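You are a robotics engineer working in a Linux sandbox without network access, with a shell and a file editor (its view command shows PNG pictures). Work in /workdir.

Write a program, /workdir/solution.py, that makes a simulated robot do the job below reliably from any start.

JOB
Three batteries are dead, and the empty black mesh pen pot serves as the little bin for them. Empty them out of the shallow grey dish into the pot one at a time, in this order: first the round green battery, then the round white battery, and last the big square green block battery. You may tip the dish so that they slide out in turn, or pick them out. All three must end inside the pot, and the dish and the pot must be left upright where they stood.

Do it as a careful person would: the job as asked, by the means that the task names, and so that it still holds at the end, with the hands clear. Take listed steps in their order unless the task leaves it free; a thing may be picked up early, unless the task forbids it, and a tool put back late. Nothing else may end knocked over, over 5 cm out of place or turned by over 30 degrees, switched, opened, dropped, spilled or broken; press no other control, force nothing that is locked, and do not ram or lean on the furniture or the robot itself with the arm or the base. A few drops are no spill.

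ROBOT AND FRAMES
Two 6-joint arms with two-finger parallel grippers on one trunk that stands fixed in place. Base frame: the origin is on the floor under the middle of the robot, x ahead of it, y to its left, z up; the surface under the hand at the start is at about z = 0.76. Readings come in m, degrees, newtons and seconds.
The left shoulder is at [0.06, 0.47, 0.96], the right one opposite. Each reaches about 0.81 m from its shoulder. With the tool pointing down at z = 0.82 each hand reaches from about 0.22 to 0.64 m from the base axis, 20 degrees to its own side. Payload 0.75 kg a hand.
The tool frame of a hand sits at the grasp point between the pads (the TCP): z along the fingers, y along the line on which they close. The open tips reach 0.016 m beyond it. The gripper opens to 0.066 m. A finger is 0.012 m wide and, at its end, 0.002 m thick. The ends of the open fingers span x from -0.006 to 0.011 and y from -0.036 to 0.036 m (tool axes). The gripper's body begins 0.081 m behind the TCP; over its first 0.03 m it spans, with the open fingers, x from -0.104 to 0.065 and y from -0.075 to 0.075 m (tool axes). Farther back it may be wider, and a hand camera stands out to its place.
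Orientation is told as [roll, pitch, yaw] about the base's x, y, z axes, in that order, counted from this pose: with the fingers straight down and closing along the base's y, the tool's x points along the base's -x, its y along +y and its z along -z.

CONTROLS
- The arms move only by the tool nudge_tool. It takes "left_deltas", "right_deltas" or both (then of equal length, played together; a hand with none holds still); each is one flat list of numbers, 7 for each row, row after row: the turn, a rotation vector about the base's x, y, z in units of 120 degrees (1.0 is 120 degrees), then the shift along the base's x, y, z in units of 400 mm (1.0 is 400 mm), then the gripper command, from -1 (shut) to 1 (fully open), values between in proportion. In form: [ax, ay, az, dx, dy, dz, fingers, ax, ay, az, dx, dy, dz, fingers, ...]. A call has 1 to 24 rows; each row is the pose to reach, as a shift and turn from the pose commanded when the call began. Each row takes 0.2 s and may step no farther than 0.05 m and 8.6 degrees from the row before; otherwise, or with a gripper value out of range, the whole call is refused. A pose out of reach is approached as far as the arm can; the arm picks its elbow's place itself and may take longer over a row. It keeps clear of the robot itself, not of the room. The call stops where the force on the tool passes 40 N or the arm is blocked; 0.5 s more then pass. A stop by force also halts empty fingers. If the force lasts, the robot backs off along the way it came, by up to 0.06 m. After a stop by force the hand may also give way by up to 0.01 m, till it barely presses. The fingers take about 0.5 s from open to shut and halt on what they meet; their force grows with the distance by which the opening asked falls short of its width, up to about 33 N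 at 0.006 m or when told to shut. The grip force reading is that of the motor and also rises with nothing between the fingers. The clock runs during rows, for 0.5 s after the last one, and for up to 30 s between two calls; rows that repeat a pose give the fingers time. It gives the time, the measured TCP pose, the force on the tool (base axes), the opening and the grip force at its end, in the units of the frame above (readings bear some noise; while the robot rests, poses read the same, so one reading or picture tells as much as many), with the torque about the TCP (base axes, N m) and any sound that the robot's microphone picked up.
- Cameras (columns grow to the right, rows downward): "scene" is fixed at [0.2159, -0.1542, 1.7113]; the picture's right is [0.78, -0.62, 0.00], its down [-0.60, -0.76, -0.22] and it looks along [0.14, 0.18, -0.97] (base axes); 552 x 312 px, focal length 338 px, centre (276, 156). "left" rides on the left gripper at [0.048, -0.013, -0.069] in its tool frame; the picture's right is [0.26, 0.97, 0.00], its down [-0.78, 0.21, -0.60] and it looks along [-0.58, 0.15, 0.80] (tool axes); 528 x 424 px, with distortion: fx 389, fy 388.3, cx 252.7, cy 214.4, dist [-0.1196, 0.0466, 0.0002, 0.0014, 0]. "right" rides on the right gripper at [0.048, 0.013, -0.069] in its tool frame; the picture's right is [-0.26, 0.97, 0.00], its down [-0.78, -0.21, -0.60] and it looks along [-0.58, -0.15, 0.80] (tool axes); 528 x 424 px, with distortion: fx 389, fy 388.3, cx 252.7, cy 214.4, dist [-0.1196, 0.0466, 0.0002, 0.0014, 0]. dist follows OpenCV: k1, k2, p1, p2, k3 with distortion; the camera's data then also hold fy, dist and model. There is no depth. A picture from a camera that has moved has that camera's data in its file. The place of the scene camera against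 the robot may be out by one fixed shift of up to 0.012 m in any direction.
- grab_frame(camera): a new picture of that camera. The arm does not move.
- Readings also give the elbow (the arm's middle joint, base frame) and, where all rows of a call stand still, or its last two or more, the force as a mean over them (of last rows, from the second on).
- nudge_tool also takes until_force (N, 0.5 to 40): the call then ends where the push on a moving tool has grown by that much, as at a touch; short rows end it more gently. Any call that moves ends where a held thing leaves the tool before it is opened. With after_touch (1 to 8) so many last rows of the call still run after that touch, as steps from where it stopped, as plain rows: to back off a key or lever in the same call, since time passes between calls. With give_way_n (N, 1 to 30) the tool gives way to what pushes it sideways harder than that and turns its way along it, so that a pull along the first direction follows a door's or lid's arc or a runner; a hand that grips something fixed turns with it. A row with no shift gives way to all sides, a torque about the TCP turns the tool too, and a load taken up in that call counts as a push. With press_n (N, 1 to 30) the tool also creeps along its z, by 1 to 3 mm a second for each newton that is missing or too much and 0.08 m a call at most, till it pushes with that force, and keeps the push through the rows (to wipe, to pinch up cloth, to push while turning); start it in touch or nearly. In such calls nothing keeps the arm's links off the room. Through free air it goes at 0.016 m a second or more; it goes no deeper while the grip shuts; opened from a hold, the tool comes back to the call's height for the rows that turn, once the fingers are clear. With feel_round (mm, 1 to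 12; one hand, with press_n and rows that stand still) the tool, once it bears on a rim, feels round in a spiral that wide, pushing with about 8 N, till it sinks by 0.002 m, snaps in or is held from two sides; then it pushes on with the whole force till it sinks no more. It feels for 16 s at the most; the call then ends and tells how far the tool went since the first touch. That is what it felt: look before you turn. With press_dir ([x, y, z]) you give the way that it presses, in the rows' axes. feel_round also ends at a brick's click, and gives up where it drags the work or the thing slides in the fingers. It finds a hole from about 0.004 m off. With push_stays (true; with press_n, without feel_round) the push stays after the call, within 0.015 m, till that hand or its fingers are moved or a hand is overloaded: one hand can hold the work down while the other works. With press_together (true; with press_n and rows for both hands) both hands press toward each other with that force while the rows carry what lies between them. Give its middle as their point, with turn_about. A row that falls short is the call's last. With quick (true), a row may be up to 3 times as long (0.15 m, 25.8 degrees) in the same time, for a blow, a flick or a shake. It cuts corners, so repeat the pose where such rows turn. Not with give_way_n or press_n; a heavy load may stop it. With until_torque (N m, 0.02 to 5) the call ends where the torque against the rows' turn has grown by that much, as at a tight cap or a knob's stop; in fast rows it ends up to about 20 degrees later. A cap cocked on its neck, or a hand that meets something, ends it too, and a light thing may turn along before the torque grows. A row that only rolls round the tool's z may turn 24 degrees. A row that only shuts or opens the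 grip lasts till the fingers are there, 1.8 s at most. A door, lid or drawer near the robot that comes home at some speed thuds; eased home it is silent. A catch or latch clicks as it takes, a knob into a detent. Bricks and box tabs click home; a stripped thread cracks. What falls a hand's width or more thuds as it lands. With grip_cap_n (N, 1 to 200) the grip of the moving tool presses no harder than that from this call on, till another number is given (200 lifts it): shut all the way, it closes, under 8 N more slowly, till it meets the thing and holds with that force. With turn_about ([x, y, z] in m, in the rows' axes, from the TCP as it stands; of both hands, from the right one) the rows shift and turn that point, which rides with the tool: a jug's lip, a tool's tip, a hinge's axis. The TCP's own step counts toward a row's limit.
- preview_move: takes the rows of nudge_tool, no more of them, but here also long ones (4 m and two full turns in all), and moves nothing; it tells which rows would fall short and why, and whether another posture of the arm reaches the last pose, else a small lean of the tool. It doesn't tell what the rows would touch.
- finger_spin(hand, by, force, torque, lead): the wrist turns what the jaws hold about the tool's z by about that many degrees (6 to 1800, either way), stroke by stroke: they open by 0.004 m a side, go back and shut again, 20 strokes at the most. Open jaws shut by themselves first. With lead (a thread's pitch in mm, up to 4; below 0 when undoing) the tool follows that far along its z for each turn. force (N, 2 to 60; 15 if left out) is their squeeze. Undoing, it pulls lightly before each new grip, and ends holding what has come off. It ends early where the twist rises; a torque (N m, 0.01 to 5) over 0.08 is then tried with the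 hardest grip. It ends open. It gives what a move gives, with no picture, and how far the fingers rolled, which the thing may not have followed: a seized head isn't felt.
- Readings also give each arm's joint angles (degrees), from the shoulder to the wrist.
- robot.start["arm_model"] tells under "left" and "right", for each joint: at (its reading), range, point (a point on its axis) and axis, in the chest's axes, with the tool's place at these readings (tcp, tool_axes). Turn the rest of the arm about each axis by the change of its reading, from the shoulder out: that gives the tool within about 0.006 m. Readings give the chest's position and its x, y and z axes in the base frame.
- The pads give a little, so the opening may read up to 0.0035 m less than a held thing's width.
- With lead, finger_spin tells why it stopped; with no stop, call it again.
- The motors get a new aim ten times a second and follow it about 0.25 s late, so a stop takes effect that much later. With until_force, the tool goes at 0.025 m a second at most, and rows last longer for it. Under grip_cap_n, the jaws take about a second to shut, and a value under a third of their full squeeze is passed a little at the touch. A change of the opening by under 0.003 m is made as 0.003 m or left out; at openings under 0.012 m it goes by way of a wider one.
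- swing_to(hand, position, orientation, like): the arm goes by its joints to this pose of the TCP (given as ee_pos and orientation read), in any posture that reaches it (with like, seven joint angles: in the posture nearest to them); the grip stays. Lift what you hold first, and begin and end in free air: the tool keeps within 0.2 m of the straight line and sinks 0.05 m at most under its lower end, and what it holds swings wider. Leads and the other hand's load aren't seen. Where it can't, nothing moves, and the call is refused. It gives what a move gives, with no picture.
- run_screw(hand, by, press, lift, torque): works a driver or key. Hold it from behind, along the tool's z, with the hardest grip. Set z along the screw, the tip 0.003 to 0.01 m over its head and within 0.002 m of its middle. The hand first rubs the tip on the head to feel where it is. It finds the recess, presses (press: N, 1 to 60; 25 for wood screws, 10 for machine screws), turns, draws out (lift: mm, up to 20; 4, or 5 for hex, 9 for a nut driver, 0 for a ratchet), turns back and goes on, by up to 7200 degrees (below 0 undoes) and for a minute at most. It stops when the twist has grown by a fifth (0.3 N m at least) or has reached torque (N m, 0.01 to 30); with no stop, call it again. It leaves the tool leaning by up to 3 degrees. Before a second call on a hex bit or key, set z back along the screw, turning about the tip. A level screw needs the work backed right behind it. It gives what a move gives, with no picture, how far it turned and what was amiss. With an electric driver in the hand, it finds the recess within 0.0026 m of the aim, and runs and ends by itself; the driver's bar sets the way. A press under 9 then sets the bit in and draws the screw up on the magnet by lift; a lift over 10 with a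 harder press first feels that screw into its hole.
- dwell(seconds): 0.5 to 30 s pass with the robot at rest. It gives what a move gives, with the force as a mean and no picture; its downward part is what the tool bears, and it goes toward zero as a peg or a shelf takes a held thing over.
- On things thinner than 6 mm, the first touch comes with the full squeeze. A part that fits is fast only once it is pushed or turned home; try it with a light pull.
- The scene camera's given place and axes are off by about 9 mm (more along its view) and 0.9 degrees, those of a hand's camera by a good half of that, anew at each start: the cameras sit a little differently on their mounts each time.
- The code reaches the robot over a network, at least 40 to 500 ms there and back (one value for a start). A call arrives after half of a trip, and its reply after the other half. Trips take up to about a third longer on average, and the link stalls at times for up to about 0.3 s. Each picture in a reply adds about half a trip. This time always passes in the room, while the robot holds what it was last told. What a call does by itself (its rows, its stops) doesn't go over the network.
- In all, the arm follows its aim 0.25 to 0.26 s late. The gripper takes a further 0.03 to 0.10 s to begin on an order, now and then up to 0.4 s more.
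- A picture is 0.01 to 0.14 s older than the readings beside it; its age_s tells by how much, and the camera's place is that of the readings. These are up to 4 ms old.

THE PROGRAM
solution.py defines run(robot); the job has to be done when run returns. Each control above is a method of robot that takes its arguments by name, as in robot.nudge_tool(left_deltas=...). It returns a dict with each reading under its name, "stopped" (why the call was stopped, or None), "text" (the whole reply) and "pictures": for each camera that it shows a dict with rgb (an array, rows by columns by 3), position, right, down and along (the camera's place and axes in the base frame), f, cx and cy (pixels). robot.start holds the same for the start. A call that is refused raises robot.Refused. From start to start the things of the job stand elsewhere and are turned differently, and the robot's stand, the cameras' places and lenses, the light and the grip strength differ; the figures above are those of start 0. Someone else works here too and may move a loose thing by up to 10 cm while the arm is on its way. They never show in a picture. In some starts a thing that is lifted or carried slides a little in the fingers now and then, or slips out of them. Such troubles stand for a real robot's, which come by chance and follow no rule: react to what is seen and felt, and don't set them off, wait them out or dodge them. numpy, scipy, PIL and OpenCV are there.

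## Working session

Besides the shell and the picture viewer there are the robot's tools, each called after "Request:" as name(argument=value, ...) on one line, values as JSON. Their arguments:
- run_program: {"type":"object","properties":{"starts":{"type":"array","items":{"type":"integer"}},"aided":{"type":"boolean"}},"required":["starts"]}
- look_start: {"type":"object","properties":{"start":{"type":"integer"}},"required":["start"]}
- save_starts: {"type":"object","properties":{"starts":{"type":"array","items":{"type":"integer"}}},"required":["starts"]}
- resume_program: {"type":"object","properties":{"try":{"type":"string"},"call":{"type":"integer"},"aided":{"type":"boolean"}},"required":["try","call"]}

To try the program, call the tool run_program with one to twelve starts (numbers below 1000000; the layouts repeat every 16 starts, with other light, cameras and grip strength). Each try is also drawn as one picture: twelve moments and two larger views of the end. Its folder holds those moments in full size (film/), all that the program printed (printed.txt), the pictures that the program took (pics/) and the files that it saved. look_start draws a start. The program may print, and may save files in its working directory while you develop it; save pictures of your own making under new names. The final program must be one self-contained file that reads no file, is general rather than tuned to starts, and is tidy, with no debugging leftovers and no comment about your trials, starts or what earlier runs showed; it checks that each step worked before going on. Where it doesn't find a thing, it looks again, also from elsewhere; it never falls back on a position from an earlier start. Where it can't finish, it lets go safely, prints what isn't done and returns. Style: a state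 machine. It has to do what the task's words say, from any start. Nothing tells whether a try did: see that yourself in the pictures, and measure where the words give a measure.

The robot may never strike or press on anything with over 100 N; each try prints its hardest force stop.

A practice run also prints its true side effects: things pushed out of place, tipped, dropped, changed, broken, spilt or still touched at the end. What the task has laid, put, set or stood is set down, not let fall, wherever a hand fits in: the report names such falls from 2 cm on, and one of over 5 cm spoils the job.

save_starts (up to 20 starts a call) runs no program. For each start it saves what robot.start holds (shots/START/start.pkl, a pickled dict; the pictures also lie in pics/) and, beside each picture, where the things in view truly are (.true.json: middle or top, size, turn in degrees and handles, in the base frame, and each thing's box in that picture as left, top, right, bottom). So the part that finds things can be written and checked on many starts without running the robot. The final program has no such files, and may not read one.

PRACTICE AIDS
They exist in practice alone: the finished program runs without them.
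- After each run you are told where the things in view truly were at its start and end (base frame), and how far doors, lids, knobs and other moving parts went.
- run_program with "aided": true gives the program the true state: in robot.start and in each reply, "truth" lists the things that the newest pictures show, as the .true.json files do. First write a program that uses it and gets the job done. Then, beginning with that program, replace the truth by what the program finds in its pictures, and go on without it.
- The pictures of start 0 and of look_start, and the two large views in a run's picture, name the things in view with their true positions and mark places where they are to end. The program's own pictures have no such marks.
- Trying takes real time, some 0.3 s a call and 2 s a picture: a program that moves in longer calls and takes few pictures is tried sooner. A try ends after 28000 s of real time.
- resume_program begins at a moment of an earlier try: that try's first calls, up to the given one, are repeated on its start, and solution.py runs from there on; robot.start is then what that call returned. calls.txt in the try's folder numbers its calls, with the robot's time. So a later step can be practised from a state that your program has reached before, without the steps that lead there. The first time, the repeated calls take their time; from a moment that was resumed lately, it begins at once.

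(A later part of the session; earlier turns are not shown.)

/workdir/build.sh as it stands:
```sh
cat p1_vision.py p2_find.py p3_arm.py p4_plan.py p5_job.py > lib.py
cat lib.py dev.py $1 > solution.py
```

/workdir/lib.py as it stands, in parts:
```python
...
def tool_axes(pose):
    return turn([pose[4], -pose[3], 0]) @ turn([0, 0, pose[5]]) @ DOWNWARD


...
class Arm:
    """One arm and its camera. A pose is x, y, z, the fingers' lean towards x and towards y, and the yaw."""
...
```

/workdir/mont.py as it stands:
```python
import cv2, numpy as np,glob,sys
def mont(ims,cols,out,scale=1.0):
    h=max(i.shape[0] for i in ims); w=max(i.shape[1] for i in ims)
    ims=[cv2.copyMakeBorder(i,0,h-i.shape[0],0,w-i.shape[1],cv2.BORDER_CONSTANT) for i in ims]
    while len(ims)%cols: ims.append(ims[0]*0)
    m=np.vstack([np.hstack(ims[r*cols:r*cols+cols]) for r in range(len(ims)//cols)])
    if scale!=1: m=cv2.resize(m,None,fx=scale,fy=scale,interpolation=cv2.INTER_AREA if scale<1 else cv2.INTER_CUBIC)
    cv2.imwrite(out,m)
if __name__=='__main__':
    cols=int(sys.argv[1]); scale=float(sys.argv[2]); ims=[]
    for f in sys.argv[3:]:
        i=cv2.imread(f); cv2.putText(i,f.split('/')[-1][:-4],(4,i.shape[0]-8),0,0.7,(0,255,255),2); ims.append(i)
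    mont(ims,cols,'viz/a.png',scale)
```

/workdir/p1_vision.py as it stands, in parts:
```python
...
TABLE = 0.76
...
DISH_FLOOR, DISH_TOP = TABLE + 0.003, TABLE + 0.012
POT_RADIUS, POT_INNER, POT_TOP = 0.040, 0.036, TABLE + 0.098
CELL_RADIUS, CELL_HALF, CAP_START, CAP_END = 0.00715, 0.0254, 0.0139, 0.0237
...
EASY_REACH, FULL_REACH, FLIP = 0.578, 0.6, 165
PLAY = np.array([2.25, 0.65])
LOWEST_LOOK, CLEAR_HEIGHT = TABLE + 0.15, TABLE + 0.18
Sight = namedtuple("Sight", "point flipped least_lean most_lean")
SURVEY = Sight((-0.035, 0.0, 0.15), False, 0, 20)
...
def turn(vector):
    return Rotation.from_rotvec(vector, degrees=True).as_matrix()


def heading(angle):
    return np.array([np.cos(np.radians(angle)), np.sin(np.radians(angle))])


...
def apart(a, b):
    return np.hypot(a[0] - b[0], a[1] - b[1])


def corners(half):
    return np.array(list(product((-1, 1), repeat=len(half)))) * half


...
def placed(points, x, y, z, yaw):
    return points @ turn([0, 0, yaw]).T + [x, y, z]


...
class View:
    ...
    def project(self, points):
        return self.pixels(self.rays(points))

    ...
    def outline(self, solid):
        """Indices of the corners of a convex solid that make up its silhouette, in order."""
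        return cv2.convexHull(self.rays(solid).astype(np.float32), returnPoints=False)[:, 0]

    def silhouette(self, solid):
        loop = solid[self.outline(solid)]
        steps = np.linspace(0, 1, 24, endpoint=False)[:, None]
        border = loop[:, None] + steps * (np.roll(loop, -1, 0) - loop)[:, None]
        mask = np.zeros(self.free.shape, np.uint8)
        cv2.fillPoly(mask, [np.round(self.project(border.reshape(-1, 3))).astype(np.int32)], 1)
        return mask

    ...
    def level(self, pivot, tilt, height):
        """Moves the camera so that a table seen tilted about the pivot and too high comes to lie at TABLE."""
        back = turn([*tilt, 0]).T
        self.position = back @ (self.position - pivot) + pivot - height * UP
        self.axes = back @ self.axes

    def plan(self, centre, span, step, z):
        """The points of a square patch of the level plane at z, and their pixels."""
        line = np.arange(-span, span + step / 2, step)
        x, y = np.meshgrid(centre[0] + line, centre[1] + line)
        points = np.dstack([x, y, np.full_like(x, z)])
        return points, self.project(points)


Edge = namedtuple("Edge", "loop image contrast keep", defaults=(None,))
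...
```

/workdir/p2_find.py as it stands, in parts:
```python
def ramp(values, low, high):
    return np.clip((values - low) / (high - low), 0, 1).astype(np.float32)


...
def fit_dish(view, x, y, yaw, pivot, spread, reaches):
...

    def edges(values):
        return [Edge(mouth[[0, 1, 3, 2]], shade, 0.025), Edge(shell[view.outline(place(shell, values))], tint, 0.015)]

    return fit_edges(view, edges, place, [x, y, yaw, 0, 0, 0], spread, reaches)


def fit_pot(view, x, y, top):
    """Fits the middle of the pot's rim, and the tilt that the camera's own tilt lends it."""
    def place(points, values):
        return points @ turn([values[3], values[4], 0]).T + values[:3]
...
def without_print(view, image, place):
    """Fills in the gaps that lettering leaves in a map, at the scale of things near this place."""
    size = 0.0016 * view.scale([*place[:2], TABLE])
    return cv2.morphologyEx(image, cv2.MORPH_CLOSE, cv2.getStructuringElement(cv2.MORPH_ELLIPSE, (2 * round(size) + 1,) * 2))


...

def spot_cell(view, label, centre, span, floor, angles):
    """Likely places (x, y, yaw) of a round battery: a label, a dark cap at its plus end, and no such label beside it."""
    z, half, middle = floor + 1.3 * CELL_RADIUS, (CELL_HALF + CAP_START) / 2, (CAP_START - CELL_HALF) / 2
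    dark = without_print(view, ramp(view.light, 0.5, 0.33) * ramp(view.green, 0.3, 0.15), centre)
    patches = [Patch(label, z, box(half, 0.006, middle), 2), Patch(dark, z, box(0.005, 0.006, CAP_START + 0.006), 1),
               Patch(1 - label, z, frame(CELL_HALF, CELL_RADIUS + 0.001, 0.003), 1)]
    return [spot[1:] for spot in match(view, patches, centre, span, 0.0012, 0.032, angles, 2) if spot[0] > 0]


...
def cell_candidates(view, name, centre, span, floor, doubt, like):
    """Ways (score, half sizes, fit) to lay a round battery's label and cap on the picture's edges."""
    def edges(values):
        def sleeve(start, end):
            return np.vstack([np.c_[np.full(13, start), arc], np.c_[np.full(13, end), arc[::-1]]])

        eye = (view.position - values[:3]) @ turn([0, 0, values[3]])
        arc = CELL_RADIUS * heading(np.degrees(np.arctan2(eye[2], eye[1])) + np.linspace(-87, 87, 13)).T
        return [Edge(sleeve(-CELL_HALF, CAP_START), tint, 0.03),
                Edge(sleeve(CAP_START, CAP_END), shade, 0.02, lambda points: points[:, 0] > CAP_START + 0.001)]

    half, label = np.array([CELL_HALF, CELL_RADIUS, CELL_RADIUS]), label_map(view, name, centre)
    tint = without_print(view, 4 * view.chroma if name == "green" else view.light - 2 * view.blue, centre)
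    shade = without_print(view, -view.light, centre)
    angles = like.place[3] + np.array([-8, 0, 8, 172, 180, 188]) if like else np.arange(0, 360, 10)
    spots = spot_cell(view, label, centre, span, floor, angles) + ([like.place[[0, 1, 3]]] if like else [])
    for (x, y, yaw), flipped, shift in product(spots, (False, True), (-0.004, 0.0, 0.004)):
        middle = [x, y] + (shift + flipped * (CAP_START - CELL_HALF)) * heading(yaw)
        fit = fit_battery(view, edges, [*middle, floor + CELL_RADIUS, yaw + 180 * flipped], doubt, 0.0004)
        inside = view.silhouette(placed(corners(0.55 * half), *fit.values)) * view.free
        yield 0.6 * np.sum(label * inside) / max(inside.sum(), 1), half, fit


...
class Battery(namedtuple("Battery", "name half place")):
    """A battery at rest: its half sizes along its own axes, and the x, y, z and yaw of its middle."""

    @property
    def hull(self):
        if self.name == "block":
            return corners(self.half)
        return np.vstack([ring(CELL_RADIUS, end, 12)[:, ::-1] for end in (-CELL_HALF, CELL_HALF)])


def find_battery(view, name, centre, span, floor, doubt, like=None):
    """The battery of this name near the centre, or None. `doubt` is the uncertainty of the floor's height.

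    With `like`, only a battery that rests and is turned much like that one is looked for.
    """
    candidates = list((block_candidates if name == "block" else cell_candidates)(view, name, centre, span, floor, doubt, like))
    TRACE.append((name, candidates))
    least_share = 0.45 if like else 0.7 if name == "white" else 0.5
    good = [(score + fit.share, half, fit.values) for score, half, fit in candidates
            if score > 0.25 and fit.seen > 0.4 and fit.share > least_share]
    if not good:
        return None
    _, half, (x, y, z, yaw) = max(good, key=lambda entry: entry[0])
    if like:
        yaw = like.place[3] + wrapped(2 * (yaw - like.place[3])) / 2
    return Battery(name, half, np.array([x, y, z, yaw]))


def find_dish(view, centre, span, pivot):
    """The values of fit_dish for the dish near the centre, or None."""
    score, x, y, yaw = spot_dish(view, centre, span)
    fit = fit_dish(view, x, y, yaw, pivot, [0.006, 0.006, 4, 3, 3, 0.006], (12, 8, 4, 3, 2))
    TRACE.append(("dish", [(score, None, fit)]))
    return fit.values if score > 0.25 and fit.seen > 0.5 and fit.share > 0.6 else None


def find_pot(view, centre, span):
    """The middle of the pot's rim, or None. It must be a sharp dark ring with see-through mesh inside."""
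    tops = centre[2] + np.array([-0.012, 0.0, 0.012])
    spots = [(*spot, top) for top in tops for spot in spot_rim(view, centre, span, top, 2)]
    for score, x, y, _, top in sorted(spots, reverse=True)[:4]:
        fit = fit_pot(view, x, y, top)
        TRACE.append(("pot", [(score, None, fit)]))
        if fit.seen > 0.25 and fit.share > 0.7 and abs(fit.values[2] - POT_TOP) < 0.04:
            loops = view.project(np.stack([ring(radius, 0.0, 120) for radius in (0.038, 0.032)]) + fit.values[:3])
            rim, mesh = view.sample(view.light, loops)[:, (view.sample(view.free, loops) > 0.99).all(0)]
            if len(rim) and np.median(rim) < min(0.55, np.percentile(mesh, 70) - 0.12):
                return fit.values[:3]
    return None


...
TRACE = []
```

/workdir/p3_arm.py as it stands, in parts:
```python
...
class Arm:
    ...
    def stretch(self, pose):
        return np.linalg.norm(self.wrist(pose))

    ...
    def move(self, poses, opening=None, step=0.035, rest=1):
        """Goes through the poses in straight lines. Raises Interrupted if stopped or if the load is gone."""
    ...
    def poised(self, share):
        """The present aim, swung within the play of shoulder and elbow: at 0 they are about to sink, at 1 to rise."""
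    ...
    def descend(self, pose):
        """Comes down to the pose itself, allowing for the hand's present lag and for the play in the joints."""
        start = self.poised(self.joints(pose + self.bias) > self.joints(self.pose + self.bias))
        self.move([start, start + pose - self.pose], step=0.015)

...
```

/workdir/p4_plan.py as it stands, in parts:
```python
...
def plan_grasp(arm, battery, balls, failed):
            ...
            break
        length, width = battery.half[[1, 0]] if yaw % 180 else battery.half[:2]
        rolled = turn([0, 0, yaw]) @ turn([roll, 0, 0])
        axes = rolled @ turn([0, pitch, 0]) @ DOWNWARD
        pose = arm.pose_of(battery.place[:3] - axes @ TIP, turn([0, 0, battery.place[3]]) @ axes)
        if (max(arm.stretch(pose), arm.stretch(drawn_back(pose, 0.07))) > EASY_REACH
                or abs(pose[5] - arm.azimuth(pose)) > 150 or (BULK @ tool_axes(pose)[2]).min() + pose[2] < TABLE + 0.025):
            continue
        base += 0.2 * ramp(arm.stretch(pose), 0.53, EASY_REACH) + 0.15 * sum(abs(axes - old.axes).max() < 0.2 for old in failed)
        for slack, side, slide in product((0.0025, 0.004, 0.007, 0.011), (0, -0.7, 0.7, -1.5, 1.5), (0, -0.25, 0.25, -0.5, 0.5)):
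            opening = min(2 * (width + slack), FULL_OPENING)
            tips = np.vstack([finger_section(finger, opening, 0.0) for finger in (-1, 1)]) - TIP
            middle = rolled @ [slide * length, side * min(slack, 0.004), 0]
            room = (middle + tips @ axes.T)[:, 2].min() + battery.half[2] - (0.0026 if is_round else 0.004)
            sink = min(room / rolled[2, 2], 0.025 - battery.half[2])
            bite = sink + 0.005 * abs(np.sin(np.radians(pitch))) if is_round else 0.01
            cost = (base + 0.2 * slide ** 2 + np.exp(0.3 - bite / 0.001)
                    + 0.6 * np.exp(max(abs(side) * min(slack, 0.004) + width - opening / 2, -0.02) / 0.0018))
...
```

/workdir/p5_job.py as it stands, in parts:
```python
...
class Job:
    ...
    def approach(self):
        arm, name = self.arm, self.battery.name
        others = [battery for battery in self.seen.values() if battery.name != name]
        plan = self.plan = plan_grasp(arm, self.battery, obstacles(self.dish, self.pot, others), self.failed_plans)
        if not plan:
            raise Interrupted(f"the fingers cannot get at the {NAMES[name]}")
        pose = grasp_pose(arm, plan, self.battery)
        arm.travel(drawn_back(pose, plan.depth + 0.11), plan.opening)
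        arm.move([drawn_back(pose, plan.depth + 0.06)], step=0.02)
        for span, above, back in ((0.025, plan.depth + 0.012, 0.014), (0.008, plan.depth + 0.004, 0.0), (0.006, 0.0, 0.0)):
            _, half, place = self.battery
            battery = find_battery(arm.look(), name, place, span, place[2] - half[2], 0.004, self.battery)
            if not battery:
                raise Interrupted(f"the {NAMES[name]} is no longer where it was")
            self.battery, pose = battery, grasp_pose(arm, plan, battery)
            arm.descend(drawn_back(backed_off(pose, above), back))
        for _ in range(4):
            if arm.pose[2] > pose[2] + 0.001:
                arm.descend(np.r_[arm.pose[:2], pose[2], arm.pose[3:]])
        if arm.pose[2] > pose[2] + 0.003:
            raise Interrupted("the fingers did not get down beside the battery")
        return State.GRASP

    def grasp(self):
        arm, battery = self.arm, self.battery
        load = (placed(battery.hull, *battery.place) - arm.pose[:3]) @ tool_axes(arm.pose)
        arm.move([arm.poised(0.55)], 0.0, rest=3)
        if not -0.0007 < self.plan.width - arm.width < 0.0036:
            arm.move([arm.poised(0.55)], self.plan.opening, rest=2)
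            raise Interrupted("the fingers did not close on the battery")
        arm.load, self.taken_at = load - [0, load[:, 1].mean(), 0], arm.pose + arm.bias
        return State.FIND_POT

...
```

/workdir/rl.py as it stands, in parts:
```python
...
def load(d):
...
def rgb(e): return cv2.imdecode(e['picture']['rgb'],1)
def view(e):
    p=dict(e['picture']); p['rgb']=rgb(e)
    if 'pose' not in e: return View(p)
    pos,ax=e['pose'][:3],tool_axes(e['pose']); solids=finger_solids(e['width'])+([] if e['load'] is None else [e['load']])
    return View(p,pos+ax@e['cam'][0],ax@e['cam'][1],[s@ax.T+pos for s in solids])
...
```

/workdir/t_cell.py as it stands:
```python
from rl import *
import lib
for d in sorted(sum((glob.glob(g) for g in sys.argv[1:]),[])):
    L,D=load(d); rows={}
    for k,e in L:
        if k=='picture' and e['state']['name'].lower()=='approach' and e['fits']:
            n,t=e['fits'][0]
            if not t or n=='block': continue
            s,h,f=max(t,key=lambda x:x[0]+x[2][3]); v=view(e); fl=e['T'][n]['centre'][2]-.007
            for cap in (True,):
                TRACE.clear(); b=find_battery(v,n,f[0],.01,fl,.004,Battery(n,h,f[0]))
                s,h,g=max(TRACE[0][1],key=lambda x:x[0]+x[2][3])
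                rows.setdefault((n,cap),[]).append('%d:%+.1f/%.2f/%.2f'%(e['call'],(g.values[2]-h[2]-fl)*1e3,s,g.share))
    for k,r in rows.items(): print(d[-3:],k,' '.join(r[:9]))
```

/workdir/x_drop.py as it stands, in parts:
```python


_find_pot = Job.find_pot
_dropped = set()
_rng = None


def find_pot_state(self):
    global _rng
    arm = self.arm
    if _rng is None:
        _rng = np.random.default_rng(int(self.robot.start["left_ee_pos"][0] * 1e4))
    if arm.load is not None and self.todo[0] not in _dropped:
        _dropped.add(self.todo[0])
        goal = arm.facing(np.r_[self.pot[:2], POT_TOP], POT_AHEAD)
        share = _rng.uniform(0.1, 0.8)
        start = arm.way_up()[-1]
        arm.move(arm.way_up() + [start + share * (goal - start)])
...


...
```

```bash
cd /workdir; python3 - <<'E'
from rl import *
from mont import mont
ims=[]
for g,call in (('144',63),('144',103),('144',101),('146',118),('147',78),('146',92)):
    d=f'runs/011_start{g}'; L,_=load(d); e={e['call']:e for k,e in L if k=='picture'}[call]
    v=view(e); c=(e['pose'][:3]+tool_axes(e['pose'])@SURVEY.point)[:2]
    dish=find_dish(v,c,.12,e['pose'][:3])
    if dish is not None: v.level(e['pose'][:3],dish[3:5],dish[5])
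    floor,doubt=(TABLE,.008) if dish is None else (DISH_FLOOR,.0015)
    TRACE.clear(); find_battery(v,'white',c,.12,floor,doubt); s,h,f=max(TRACE[0][1],key=lambda x:x[0]+x[2][3]); print(g,call,dish is not None,f.values*[1e3,1e3,1e3,1],f.share,[round(x[2].share,2) for x in TRACE[0][1]])
    im=rgb(e)[...,::-1].copy(); solid=placed(Battery('white',h,f.values).hull,*f.values); P=v.project(solid[v.outline(solid)]); c=P.mean(0)
    im=cv2.resize(cv2.getRectSubPix(im,(130,130),tuple(map(float,c))),(390,390),interpolation=cv2.INTER_CUBIC)
    cv2.polylines(im,[((P-c+65)*3).round().astype(np.int32)],True,(0,0,255)); ims.append(im)
mont(ims,3,'viz/a.png',1)
E
```

```text
144 63 False [546.2   8.4 780.7 274. ] 0.85 [np.float64(0.45), np.float64(0.56), np.float64(0.8), np.float64(0.48), np.float64(0.49), np.float64(0.85), 0.0, 0.0, 0.0, 0.0, 0.0, 0.0]
144 103 False [546.7   7.8 780.4 274.2] 0.7857142857142857 [np.float64(0.4), np.float64(0.56), np.float64(0.82), np.float64(0.74), np.float64(0.5), np.float64(0.79), 0.0, 0.0, 0.0, 0.0, 0.0, 0.0]
144 101 True [436.7  38.5 769.4 224.6] 0.660377358490566 [np.float64(0.66), np.float64(0.66), np.float64(0.65), np.float64(0.45), np.float64(0.43), np.float64(0.43), np.float64(0.28), np.float64(0.3), np.float64(0.28), np.float64(0.14), np.float64(0.19), np.float64(0.24)]
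146 118 False [408.3 -80.6 767.3 283.6] 0.6590909090909091 [np.float64(0.3), np.float64(0.36), np.float64(0.36), np.float64(0.44), np.float64(0.47), np.float64(0.53), np.float64(0.66), np.float64(0.66), np.float64(0.66), np.float64(0.36), np.float64(0.36), np.float64(0.39)]
147 78 True [464.4 -44.7 769.8 344.2] 0.65 [np.float64(0.65), np.float64(0.62), np.float64(0.62), np.float64(0.56), np.float64(0.56), np.float64(0.56), np.float64(0.24), np.float64(0.29), np.float64(0.27), np.float64(0.16), np.float64(0.18), np.float64(0.13)]
146 92 False [410.6 -82.6 765.8 284.2] 0.7142857142857143 [np.float64(0.71), np.float64(0.71), np.float64(0.71), np.float64(0.51), np.float64(0.64), np.float64(0.66), np.float64(0.5), np.float64(0.43), np.float64(0.43), 0.0, 0.0, 0.0]
```

View /workdir/viz/a.png

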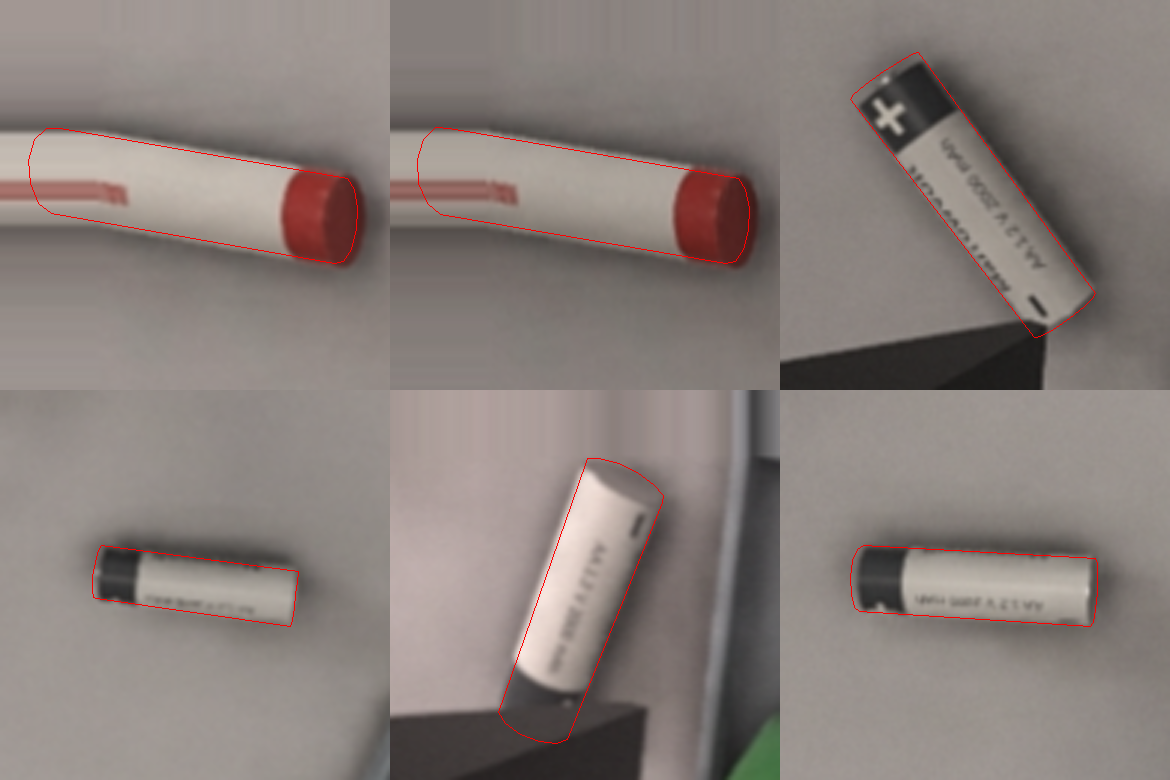

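```bash
cd /workdir; python3 - <<'E'
def sub(f,a,b):
    s=open(f).read(); assert s.count(a)==1,(f,a); open(f,'w').write(s.replace(a,b))
f='p2_find.py'
sub(f,'def spot_cell(view, label, centre,','def spot_cell(view, label, dark, centre,')
sub(f,'''    dark = without_print(view, ramp(view.light, 0.5, 0.33) * ramp(view.green, 0.3, 0.15), centre)
''','')
sub(f,'''    shade = without_print(view, -view.light, centre)
''','''    shade = without_print(view, -view.light, centre)
    dark = without_print(view, ramp(view.light, 0.55, 0.38) * ramp(abs(view.green), 0.25, 0.12), centre)
''')
sub(f,'spot_cell(view, label, centre, span, floor, angles) +','spot_cell(view, label, dark, centre, span, floor, angles) +')
sub(f,'''        inside = view.silhouette(placed(corners(0.55 * half), *fit.values)) * view.free
        yield 0.6 * np.sum(label * inside) / max(inside.sum(), 1), half, fit
''','''        score = min(cover(label, -0.018, 0.006, fit.values), 0.5)
        yield score if like else min(score, cover(dark, 0.016, 0.022, fit.values)), half, fit
''')
sub(f,'''    def edges(values):
        def sleeve(start, end):
            return np.vstack([np.c_[np.full(13, start), arc], np.c_[np.full(13, end), arc[::-1]]])

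        eye = (view.position - values[:3]) @ turn([0, 0, values[3]])
        arc = CELL_RADIUS * heading(np.degrees(np.arctan2(eye[2], eye[1])) + np.linspace(-87, 87, 13)).T
        return [Edge(sleeve(-CELL_HALF, CAP_START), tint, 0.03),
                Edge(sleeve(CAP_START, CAP_END), shade, 0.02, lambda points: points[:, 0] > CAP_START + 0.001)]
''','''    def sleeve(start, end, values, spread=87):
        eye = (view.position - values[:3]) @ turn([0, 0, values[3]])
        arc = CELL_RADIUS * heading(np.degrees(np.arctan2(eye[2], eye[1])) + np.linspace(-spread, spread, 13)).T
        return np.vstack([np.c_[np.full(13, start), arc], np.c_[np.full(13, end), arc[::-1]]])

    def edges(values):
        return [Edge(sleeve(-CELL_HALF, CAP_START, values), tint, 0.03 if name == "green" else 0.02),
                Edge(sleeve(CAP_START, CAP_END, values), shade, 0.02, lambda points: points[:, 0] > CAP_START + 0.001)]

    def cover(image, start, end, values):
        inside = view.silhouette(placed(sleeve(start, end, values, 50), *values)) * view.free
        return np.sum(image * inside) / max(inside.sum(), 1)
''')
sub(f,'least_share = 0.45 if like else 0.7 if name == "white" else 0.5','least_share = 0.45 if like else 0.64 if name == "white" else 0.5')
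E
sh build.sh; python3 t_cell.py 'runs/011*' 'runs/009_start1[34]0' runs/007_start114;  time python3 t_surv.py 'runs/011*,runs/009*,runs/008*' white,green | cut -c1-160
```

```text
114 ('green', True) 11:-0.5/0.50/0.97 13:+0.1/0.50/0.98 15:+0.1/0.50/0.97
114 ('white', True) 33:+2.4/0.50/0.84 35:+2.6/0.50/0.86 37:+2.8/0.50/0.86
130 ('green', True) 11:+1.6/0.50/0.89 13:+1.9/0.50/0.92 15:+2.1/0.50/0.85
140 ('green', True) 11:-0.8/0.50/0.97 13:-0.5/0.50/0.96 15:-0.3/0.50/0.94
140 ('white', True) 33:-0.2/0.50/0.88 35:+0.3/0.50/0.84 37:+0.6/0.50/0.88
144 ('green', True) 11:-1.6/0.50/1.00 13:-0.9/0.50/0.96 15:-0.3/0.50/0.94 24:+0.9/0.50/0.75 26:+0.6/0.50/0.75 28:+1.1/0.50/0.77
144 ('white', True) 45:-0.2/0.50/0.99 47:+0.1/0.50/0.99 49:+0.3/0.50/0.96 89:+0.0/0.24/0.00
145 ('green', True) 11:-2.5/0.50/0.91 13:-0.8/0.50/0.88 15:-0.9/0.50/0.90 25:-1.6/0.50/0.74 27:-0.1/0.50/0.85 29:+0.1/0.50/0.76
145 ('white', True) 46:-0.1/0.50/0.94 48:+0.3/0.50/0.97 50:+0.8/0.50/1.00
146 ('green', True) 11:+2.1/0.50/0.89 13:+2.1/0.50/0.88 15:+2.5/0.50/0.89 32:-12.6/0.50/0.73 40:-4.4/0.50/0.98 42:-3.5/0.50/0.96 44:-3.2/0.50/0.89 55:-5.1/0.50/0.98 57:-3.1/0.50/0.96
146 ('white', True) 80:+3.5/0.50/0.85 82:+4.5/0.50/0.82 84:+4.3/0.50/0.78
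147 ('green', True) 11:+0.7/0.50/0.84 13:+1.2/0.50/0.89 15:+1.4/0.50/0.90 31:-3.6/0.50/0.56 33:-0.8/0.50/0.89 35:+2.9/0.46/0.46 41:-8.1/0.50/0.84 43:-3.5/0.50/0.65 45:-7.3/0.50/0.75
147 ('white', True) 62:+2.8/0.50/0.87 64:+2.9/0.50/0.87 66:+3.1/0.50/0.86
Counter({('green', 'none'): 181, ('white', 'none'): 154, ('white', 'ok'): 68, ('green', 'ok'): 42, ('white', 'FALSE'): 1})
ok white 144 57 table white 0.50/1.00/0.94 [439.9  39. ] [438.  37.]
ok white 144 61 table white 0.50/0.78/0.71 [436.4  39.2] [438.  37.]
ok white 144 69 table white 0.50/1.00/0.98 [444.5  46. ] [438.  37.]
ok white 144 101 table white 0.50/0.93/0.66 [436.7  38.5] [438.  37.]
ok white 144 109 table white 0.50/1.00/1.00 [444.7  46.4] [438.  37.]
FALSE white 145 84 table white 0.47/0.57/0.61 [540.6 366.8] [ 343. -356.]
ok white 145 121 table white 0.33/1.00/0.94 [ 345.  -360.5] [ 343. -356.]
ok white 146 92 table white 0.50/1.00/0.76 [410.9 -82.7] [404. -78.]
ok white 146 96 table white 0.50/1.00/0.81 [408.9 -83.9] [404. -78.]
ok white 146 109 table white 0.50/0.91/0.91 [411.7 -80.4] [404. -78.]
ok white 146 118 table white 0.50/1.00/0.75 [407.8 -80.6] [404. -78.]
ok white 147 78 table white 0.50/0.74/0.65 [464.4 -44.7] [462. -42.]
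ok white 147 87 table white 0.50/1.00/0.88 [459.3 -42.9] [462. -42.]
ok white 147 89 table white 0.50/1.00/0.84 [459.3 -41.3] [462. -42.]
ok white 147 91 table white 0.50/1.00/0.92 [459.7 -43.7] [462. -42.]
real	1m25.168s
user	2m46.648s
sys	0m1.567s
```

```bash
cd /workdir; python3 - <<'E'
def sub(f,a,b):
    s=open(f).read(); assert s.count(a)==1,(f,a); open(f,'w').write(s.replace(a,b))
sub('p2_find.py','least_share = 0.45 if like else 0.64 if name == "white" else 0.5','least_seen, least_share = (0.7, 0.64) if name == "white" and not like else (0.4, 0.48)')
sub('p2_find.py','fit.seen > 0.4 and fit.share > least_share','fit.seen > least_seen and fit.share > least_share')
sub('p4_plan.py','''        base += 0.2 * ramp(arm.stretch(pose), 0.53, EASY_REACH) + 0.15 * sum(abs(axes - old.axes).max() < 0.2 for old in failed)
''','''        sight = -axes[2] @ arm.camera[1][:, 2]
        base += 0.2 * ramp(arm.stretch(pose), 0.53, EASY_REACH) + 0.15 * ramp(sight, 0.6, 0.3)
        base += 0.15 * sum(abs(axes - old.axes).max() < 0.2 for old in failed)
''')
sub('p5_job.py','''        for _ in range(4):
            if arm.pose[2] > pose[2] + 0.001:
                arm.descend(np.r_[arm.pose[:2], pose[2], arm.pose[3:]])
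        if arm.pose[2] > pose[2] + 0.003:
''','''        for _ in range(3):
            if arm.pose[2] > pose[2] + 0.001 and not arm.bears_down:
                arm.descend(np.r_[arm.pose[:2], pose[2], arm.pose[3:]])
        if arm.pose[2] > pose[2] + 0.006:
''')
sub('p5_job.py','''        arm.move([arm.poised(0.55)], 0.0, rest=3)
''','''        arm.move([arm.poised(0.8 if arm.bears_down else 0.55)], 0.0, rest=3)
''')
sub('p5_job.py','''            arm.move([arm.poised(0.55)], self.plan.opening, rest=2)
''','''            arm.move([arm.poised(0.8)], self.plan.opening, rest=2)
''')
sub('p3_arm.py','''    @property
    def pose(self):''','''    @property
    def bears_down(self):
        return self.reading[self.side + "_wrist_force"][2] > BEARING_FORCE

    @property
    def pose(self):''')
sub('p1_vision.py','PLAY = np.array([2.25, 0.65])\n','PLAY, BEARING_FORCE = np.array([2.25, 0.65]), 8.5\n')
E
sh build.sh; cat > t_potall.py <<'E'
from rl import *
from multiprocessing import Pool
def one(d):
    L,D=load(d); out=[]
    for k,e in L:
        if k=='picture' and 'pose' in e:
            st=e['state']['name'].upper()
            if st in('APPROACH','CARRY') or (st in('FIND_BATTERY','FIND_DISH') and e['call']%3): continue
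            v=view(e); ray=v.axes[:,2]; c=v.position+ray*(POT_TOP-v.position[2])/ray[2]
            t=np.array(e['T']['pot']['centre']); TRACE.clear(); p=find_pot(v,c,.14)
            for _,((s,_,f),) in TRACE:
                out.append((apart(f.values,t)<.03 and abs(f.values[2]-POT_TOP)<.03,round(float(f.share),2),round(float(f.seen),2),round(s,2),d[-3:],e['call'],st,p is not None))
    return out
if __name__=='__main__':
    R=sum(Pool(2).map(one,sorted(sum((glob.glob(g) for g in sys.argv[1].split(',')),[]))),[])
    print(len(R)); print('true low',[r[1:] for r in sorted(R) if r[0] and r[1]<.85 and r[6] in('CHECK','FIND_POT')])
    print('false high',[r[1:] for r in sorted(R) if not r[0] and r[1]>.4 and r[2]>.25])
E
time python3 t_potall.py 'runs/011*,runs/009*'
```

```text
294
true low [(0.51, 0.84, 0.24, '146', 63, 'FIND_POT', False), (0.57, 0.83, 0.27, '146', 63, 'FIND_POT', False), (0.61, 0.84, 0.38, '146', 63, 'FIND_POT', False), (0.75, 0.78, 0.43, '130', 30, 'CHECK', True), (0.76, 0.77, 0.41, '147', 24, 'CHECK', True), (0.76, 0.77, 0.42, '147', 74, 'CHECK', True), (0.76, 0.81, 0.45, '146', 23, 'CHECK', True), (0.78, 1.0, 0.44, '146', 74, 'CHECK', True), (0.81, 0.82, 0.54, '120', 6, 'FIND_POT', True), (0.83, 1.0, 0.6, '133', 6, 'FIND_POT', True)]
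false high [(0.41, 0.26, 0.14, '130', 123, 'FIND_BATTERY', False), (0.41, 0.28, 0.2, '133', 51, 'FIND_DISH', False), (0.41, 0.33, 0.2, '133', 51, 'FIND_DISH', False), (0.42, 0.44, 0.19, '146', 90, 'FIND_DISH', False), (0.43, 0.38, 0.19, '133', 51, 'FIND_DISH', False), (0.44, 0.52, 0.14, '144', 63, 'FIND_BATTERY', False), (0.53, 0.68, 0.22, '130', 54, 'FIND_BATTERY', False), (0.56, 0.55, 0.27, '130', 54, 'FIND_BATTERY', False)]
real	0m4.556s
user	0m8.261s
sys	0m0.134s
```

```bash
cd /workdir; sed -i 's/fit.seen > 0.25 and fit.share > 0.7 and/fit.seen > 0.25 and fit.share > 0.6 and/' p2_find.py
sh build.sh x_drop.py; python3 -c "import solution"
```

```text
(no output)
```

Request:
run_program(starts=[144,145,146,147,148,150], aided=true)

```text
start 144: the program ran to its end; ended at 180 s after 127 calls; force stops 0; side effects: none; picture: runs/012_start144/film.png
truly, at the start (base frame, m): green rechargeable battery middle [0.469, 0.19, 0.77], turned -90.0 degrees; pen pot middle [0.386, -0.158, 0.809], turned -106.0 degrees; white rechargeable battery middle [0.469, 0.153, 0.77], turned -90.0 degrees; block battery middle [0.47, 0.112, 0.787], turned -90.0 degrees; marker pen middle [0.565, -0.05, 0.769], turned -82.0 degrees; battery dish middle [0.47, 0.15, 0.766], turned -90.0 degrees; usb stick middle [0.57, 0.11, 0.764], turned -70.0 degrees
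truly, at the end (base frame, m): green rechargeable battery middle [0.399, -0.146, 0.771], turned 42.0 degrees; pen pot middle [0.387, -0.158, 0.809], turned -106.0 degrees; white rechargeable battery middle [0.369, -0.15, 0.778], turned 134.0 degrees; block battery middle [0.399, -0.158, 0.796], turned 39.0 degrees; mug middle [0.58, -0.43, 0.807], turned -120.0 degrees
truly, parts that move: racing game case lid turns from 0 (shut) to 115 (open) degrees: 115 at the start, 115 to 115 on the way, 115 at the end; puzzle game case lid turns from 0 (shut) to 115 (open) degrees: 108 at the start, 108 to 108 on the way, 108 at the end; microphone talk button slides from 0 (shut) to 1 (open) mm: -0 at the start, -0 to -0 on the way, -0 at the end
Setback: test drop at 0.12.
Setback: the pot is no longer where it was.
Setback: the pot is no longer where it was.
The round green battery is in the pot.
Setback: test drop at 0.46.
The round white battery is in the pot.
Setback: test drop at 0.23.
The green block battery is in the pot.

start 145: the program ran to its end; ended at 236 s after 175 calls; force stops 0; side effects: none; picture: runs/012_start145/film.png
truly, at the start (base frame, m): green rechargeable battery middle [0.419, 0.142, 0.77], turned -90.0 degrees; pen pot middle [0.389, -0.049, 0.809], turned 108.0 degrees; white rechargeable battery middle [0.419, 0.105, 0.77], turned -90.0 degrees; block battery middle [0.412, 0.047, 0.787], turned 177.0 degrees; battery dish middle [0.42, 0.099, 0.766], turned -90.0 degrees; marker pen middle [0.515, -0.1, 0.769], turned -82.0 degrees; usb stick middle [0.52, 0.06, 0.764], turned -70.0 degrees; racing game disc middle [0.56, 0.285, 0.764], turned -113.0 degrees; racing game case middle [0.564, 0.285, 0.764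], turned -93.0 degrees
truly, at the end (base frame, m): green rechargeable battery middle [0.387, -0.071, 0.771], turned -81.0 degrees; pen pot middle [0.387, -0.056, 0.809], turned 107.0 degrees; white rechargeable battery middle [0.387, -0.045, 0.778], turned -114.0 degrees; block battery middle [0.439, -0.038, 0.769], turned -156.0 degrees; mug middle [0.53, -0.48, 0.807], turned -120.0 degrees
truly, parts that move: racing game case lid turns from 0 (shut) to 115 (open) degrees: 115 at the start, 115 to 115 on the way, 115 at the end; puzzle game case lid turns from 0 (shut) to 115 (open) degrees: 108 at the start, 108 to 108 on the way, 108 at the end; microphone talk button slides from 0 (shut) to 1 (open) mm: -0 at the start, -0 to -0 on the way, -0 at the end
Setback: test drop at 0.25.
The round green battery is in the pot.
Setback: test drop at 0.67.
The round white battery is in the pot.
Setback: test drop at 0.40.
Setback: the fingers cannot get at the green block battery.
Setback: the fingers cannot get at the green block battery.
Setback: the fingers cannot get at the green block battery.
Setback: the fingers cannot get at the green block battery.
Setback: the fingers cannot get at the green block battery.
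Setback: the fingers cannot get at the green block battery.
Setback: the fingers cannot get at the green block battery.
Setback: the fingers cannot get at the green block battery.
Setback: the fingers cannot get at the green block battery.
Setback: the fingers cannot get at the green block battery.
Not done, because the fingers cannot get at the green block battery: green block battery.

start 146: the program ran to its end; ended at 283 s after 188 calls; force stops 0; side effects: none; picture: runs/012_start146/film.png
truly, at the start (base frame, m): green rechargeable battery middle [0.469, 0.09, 0.77], turned -90.0 degrees; pen pot middle [0.357, -0.097, 0.809], turned 138.0 degrees; white rechargeable battery middle [0.469, 0.053, 0.77], turned -90.0 degrees; block battery middle [0.488, -0.001, 0.787], turned 171.0 degrees; marker pen middle [0.565, -0.15, 0.769], turned -82.0 degrees; battery dish middle [0.47, 0.05, 0.766], turned -90.0 degrees; usb stick middle [0.57, 0.01, 0.764], turned -70.0 degrees
truly, at the end (base frame, m): green rechargeable battery middle [0.358, -0.098, 0.771], turned -173.0 degrees; pen pot middle [0.356, -0.106, 0.809], turned 137.0 degrees; white rechargeable battery middle [0.374, -0.097, 0.777], turned -10.0 degrees; block battery middle [0.344, -0.116, 0.785], turned -173.0 degrees
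truly, parts that move: racing game case lid turns from 0 (shut) to 115 (open) degrees: 115 at the start, 115 to 115 on the way, 115 at the end; puzzle game case lid turns from 0 (shut) to 115 (open) degrees: 108 at the start, 108 to 108 on the way, 108 at the end; microphone talk button slides from 0 (shut) to 1 (open) mm: -0 at the start, -0 to -0 on the way, -0 at the end
Setback: test drop at 0.73.
The round green battery is in the pot.
Setback: test drop at 0.63.
Setback: the round white battery is no longer where it was.
The round white battery is in the pot.
Setback: test drop at 0.32.
Setback: the fingers did not close on the battery.
Setback: the fingers did not close on the battery.
Setback: the green block battery is no longer where it was.
The green block battery is in the pot.

start 147: the program ran to its end; ended at 237 s after 140 calls; force stops 0; side effects: none; picture: runs/012_start147/film.png
truly, at the start (base frame, m): green rechargeable battery middle [0.469, 0.09, 0.77], turned -90.0 degrees; pen pot middle [0.404, -0.116, 0.809], turned -134.0 degrees; white rechargeable battery middle [0.469, 0.053, 0.77], turned -90.0 degrees; block battery middle [0.484, 0.009, 0.787], turned -153.0 degrees; battery dish middle [0.47, 0.05, 0.766], turned -90.0 degrees; marker pen middle [0.565, -0.15, 0.769], turned -82.0 degrees; usb stick middle [0.57, 0.01, 0.764], turned -70.0 degrees; racing game disc middle [0.61, 0.235, 0.764], turned -113.0 degrees; racing game case middle [0.614, 0.235, 0.764], turned -93.0 degrees
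truly, at the end (base frame, m): green rechargeable battery middle [0.41, -0.114, 0.771], turned 112.0 degrees; pen pot middle [0.408, -0.113, 0.809], turned -134.0 degrees; white rechargeable battery middle [0.43, -0.047, 0.785], turned 88.0 degrees; block battery middle [0.483, 0.028, 0.787], turned -156.0 degrees
truly, parts that move: racing game case lid turns from 0 (shut) to 115 (open) degrees: 115 at the start, 115 to 115 on the way, 115 at the end; puzzle game case lid turns from 0 (shut) to 115 (open) degrees: 108 at the start, 108 to 108 on the way, 108 at the end; microphone talk button slides from 0 (shut) to 1 (open) mm: -0 at the start, -0 to -0 on the way, -0 at the end; flying game case lid turns from 0 (shut) to 115 (open) degrees: 112 at the start, 112 to 112 on the way, 112 at the end
Setback: test drop at 0.71.
The round green battery is in the pot.
Setback: test drop at 0.76.
Not done, because the round white battery was not found: round white battery, green block battery.

start 148: the program ran to its end; ended at 210 s after 114 calls; force stops 0; side effects: none; picture: runs/012_start148/film.png
truly, at the start (base frame, m): green rechargeable battery middle [0.469, 0.09, 0.77], turned -90.0 degrees; pen pot middle [0.357, -0.103, 0.809], turned 119.0 degrees; white rechargeable battery middle [0.469, 0.053, 0.77], turned -90.0 degrees; block battery middle [0.484, 0.012, 0.787], turned 39.0 degrees; battery dish middle [0.47, 0.05, 0.766], turned -90.0 degrees; marker pen middle [0.565, -0.15, 0.769], turned -82.0 degrees; usb stick middle [0.57, 0.01, 0.764], turned -70.0 degrees
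truly, at the end (base frame, m): green rechargeable battery middle [0.373, -0.1, 0.771], turned -159.0 degrees; pen pot middle [0.355, -0.107, 0.809], turned 122.0 degrees; white rechargeable battery middle [0.343, -0.104, 0.771], turned 163.0 degrees; block battery middle [0.36, -0.127, 0.788], turned -90.0 degrees
truly, parts that move: racing game case lid turns from 0 (shut) to 115 (open) degrees: 115 at the start, 115 to 115 on the way, 115 at the end; puzzle game case lid turns from 0 (shut) to 115 (open) degrees: 108 at the start, 108 to 108 on the way, 108 at the end; microphone talk button slides from 0 (shut) to 1 (open) mm: -0 at the start, -0 to -0 on the way, -0 at the end
Setback: test drop at 0.15.
The round green battery is in the pot.
Setback: test drop at 0.12.
The round white battery is in the pot.
Setback: test drop at 0.20.
The green block battery is in the pot.

start 150: the program ran to its end; ended at 200 s after 108 calls; force stops 0; side effects: none; picture: runs/012_start150/film.png
truly, at the start (base frame, m): green rechargeable battery middle [0.419, 0.14, 0.77], turned -90.0 degrees; pen pot middle [0.326, -0.145, 0.809], turned -171.0 degrees; white rechargeable battery middle [0.419, 0.103, 0.77], turned -90.0 degrees; block battery middle [0.446, 0.07, 0.787], turned -150.0 degrees; battery dish middle [0.42, 0.1, 0.766], turned -90.0 degrees; usb stick middle [0.52, 0.06, 0.764], turned -70.0 degrees; marker pen middle [0.515, -0.1, 0.769], turned -82.0 degrees; racing game disc middle [0.56, 0.285, 0.764], turned -113.0 degrees; racing game case middle [0.564, 0.285, 0.764], turned -93.0 degrees; racing game case lid middle [0.659, 0.28, 0.83], turned to 115.0 degrees (shut 0.0, open 115.0)
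truly, at the end (base frame, m): green rechargeable battery middle [0.343, -0.148, 0.771], turned -166.0 degrees; pen pot middle [0.326, -0.152, 0.809], turned -169.0 degrees; white rechargeable battery middle [0.307, 0.137, 0.767], turned -88.0 degrees; block battery middle [0.447, 0.07, 0.787], turned -148.0 degrees; mug middle [0.53, -0.48, 0.807], turned -120.0 degrees; puzzle game disc middle [0.552, 0.432, 0.764], turned -84.0 degrees
truly, parts that move: racing game case lid turns from 0 (shut) to 115 (open) degrees: 115 at the start, 115 to 115 on the way, 115 at the end; puzzle game case lid turns from 0 (shut) to 115 (open) degrees: 108 at the start, 108 to 108 on the way, 108 at the end; microphone talk button slides from 0 (shut) to 1 (open) mm: -0 at the start, -0 to -0 on the way, -0 at the end; flying game case lid turns from 0 (shut) to 115 (open) degrees: 112 at the start, 112 to 112 on the way, 112 at the end; laptop control key slides from 0 (shut) to 1 (open) mm: -0 at the start, -0 to -0 on the way, -0 at the end; laptop shift key slides from 0 (shut) to 1 (open) mm: -0 at the start, -0 to -0 on the way, -0 at the end; laptop function key slides from 0 (shut) to 1 (open) mm: -0 at the start, -0 to -0 on the way, -0 at the end; laptop z key slides from 0 (shut) to 1 (open) mm: -0 at the start, -0 to -0 on the way, -0 at the end
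Setback: test drop at 0.39.
The round green battery is in the pot.
Setback: test drop at 0.18.
Not done, because the round white battery was not found: round white battery, green block battery.
```

```bash
cd /workdir; ls; cat build.sh; wc -l p*.py dev.py x_*.py; ls runs
```

```text
ana.py
bak
build.sh
chk1.py
chk2.py
data.py
dev.py
fitfinger.py
fitfinger2.py
head.py
lib.py
mont.py
p1_vision.py
p2_find.py
p3_arm.py
p4_plan.py
p5_job.py
pics
play.pkl
probe1.py
probe3.py
probe4.py
probe5.py
rl.py
runs
shots
show.py
solution.py
start0
t_bat.py
t_bat2.py
t_blk.py
t_cal.py
t_cap.py
t_cell.py
t_chr.py
t_col.py
t_crop.py
t_desc.py
t_dims.py
t_dish.py
t_dish2.py
t_h.py
t_one.py
t_plan.py
t_play.py
t_play2.py
t_play3.py
t_pot.py
t_potall.py
t_surv.py
t_touch.py
t_z.py
viz
x_desc.py
x_drop.py
x_touch.py
cat p1_vision.py p2_find.py p3_arm.py p4_plan.py p5_job.py > lib.py
cat lib.py dev.py $1 > solution.py
  237 p1_vision.py
  274 p2_find.py
  175 p3_arm.py
  101 p4_plan.py
  273 p5_job.py
   45 probe1.py
   72 probe3.py
   78 probe4.py
   30 probe5.py
   76 dev.py
   19 x_desc.py
   26 x_drop.py
   32 x_touch.py
 1438 total
002_start0
003_start0
004_start0
004_start2
005_start101
005_start102
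005_start103
005_start104
005_start105
005_start106
005_start107
005_start110
006_start101
006_start102
007_start112
007_start114
007_start123
008_start112
008_start114
008_start119
008_start120
008_start123
008_start126
009_start120
009_start130
009_start133
009_start137
009_start140
009_start141
010_start133
010_start137
010_start140
011_start144
011_start145
011_start146
011_start147
012_start144
012_start145
012_start146
012_start147
012_start148
012_start150
```

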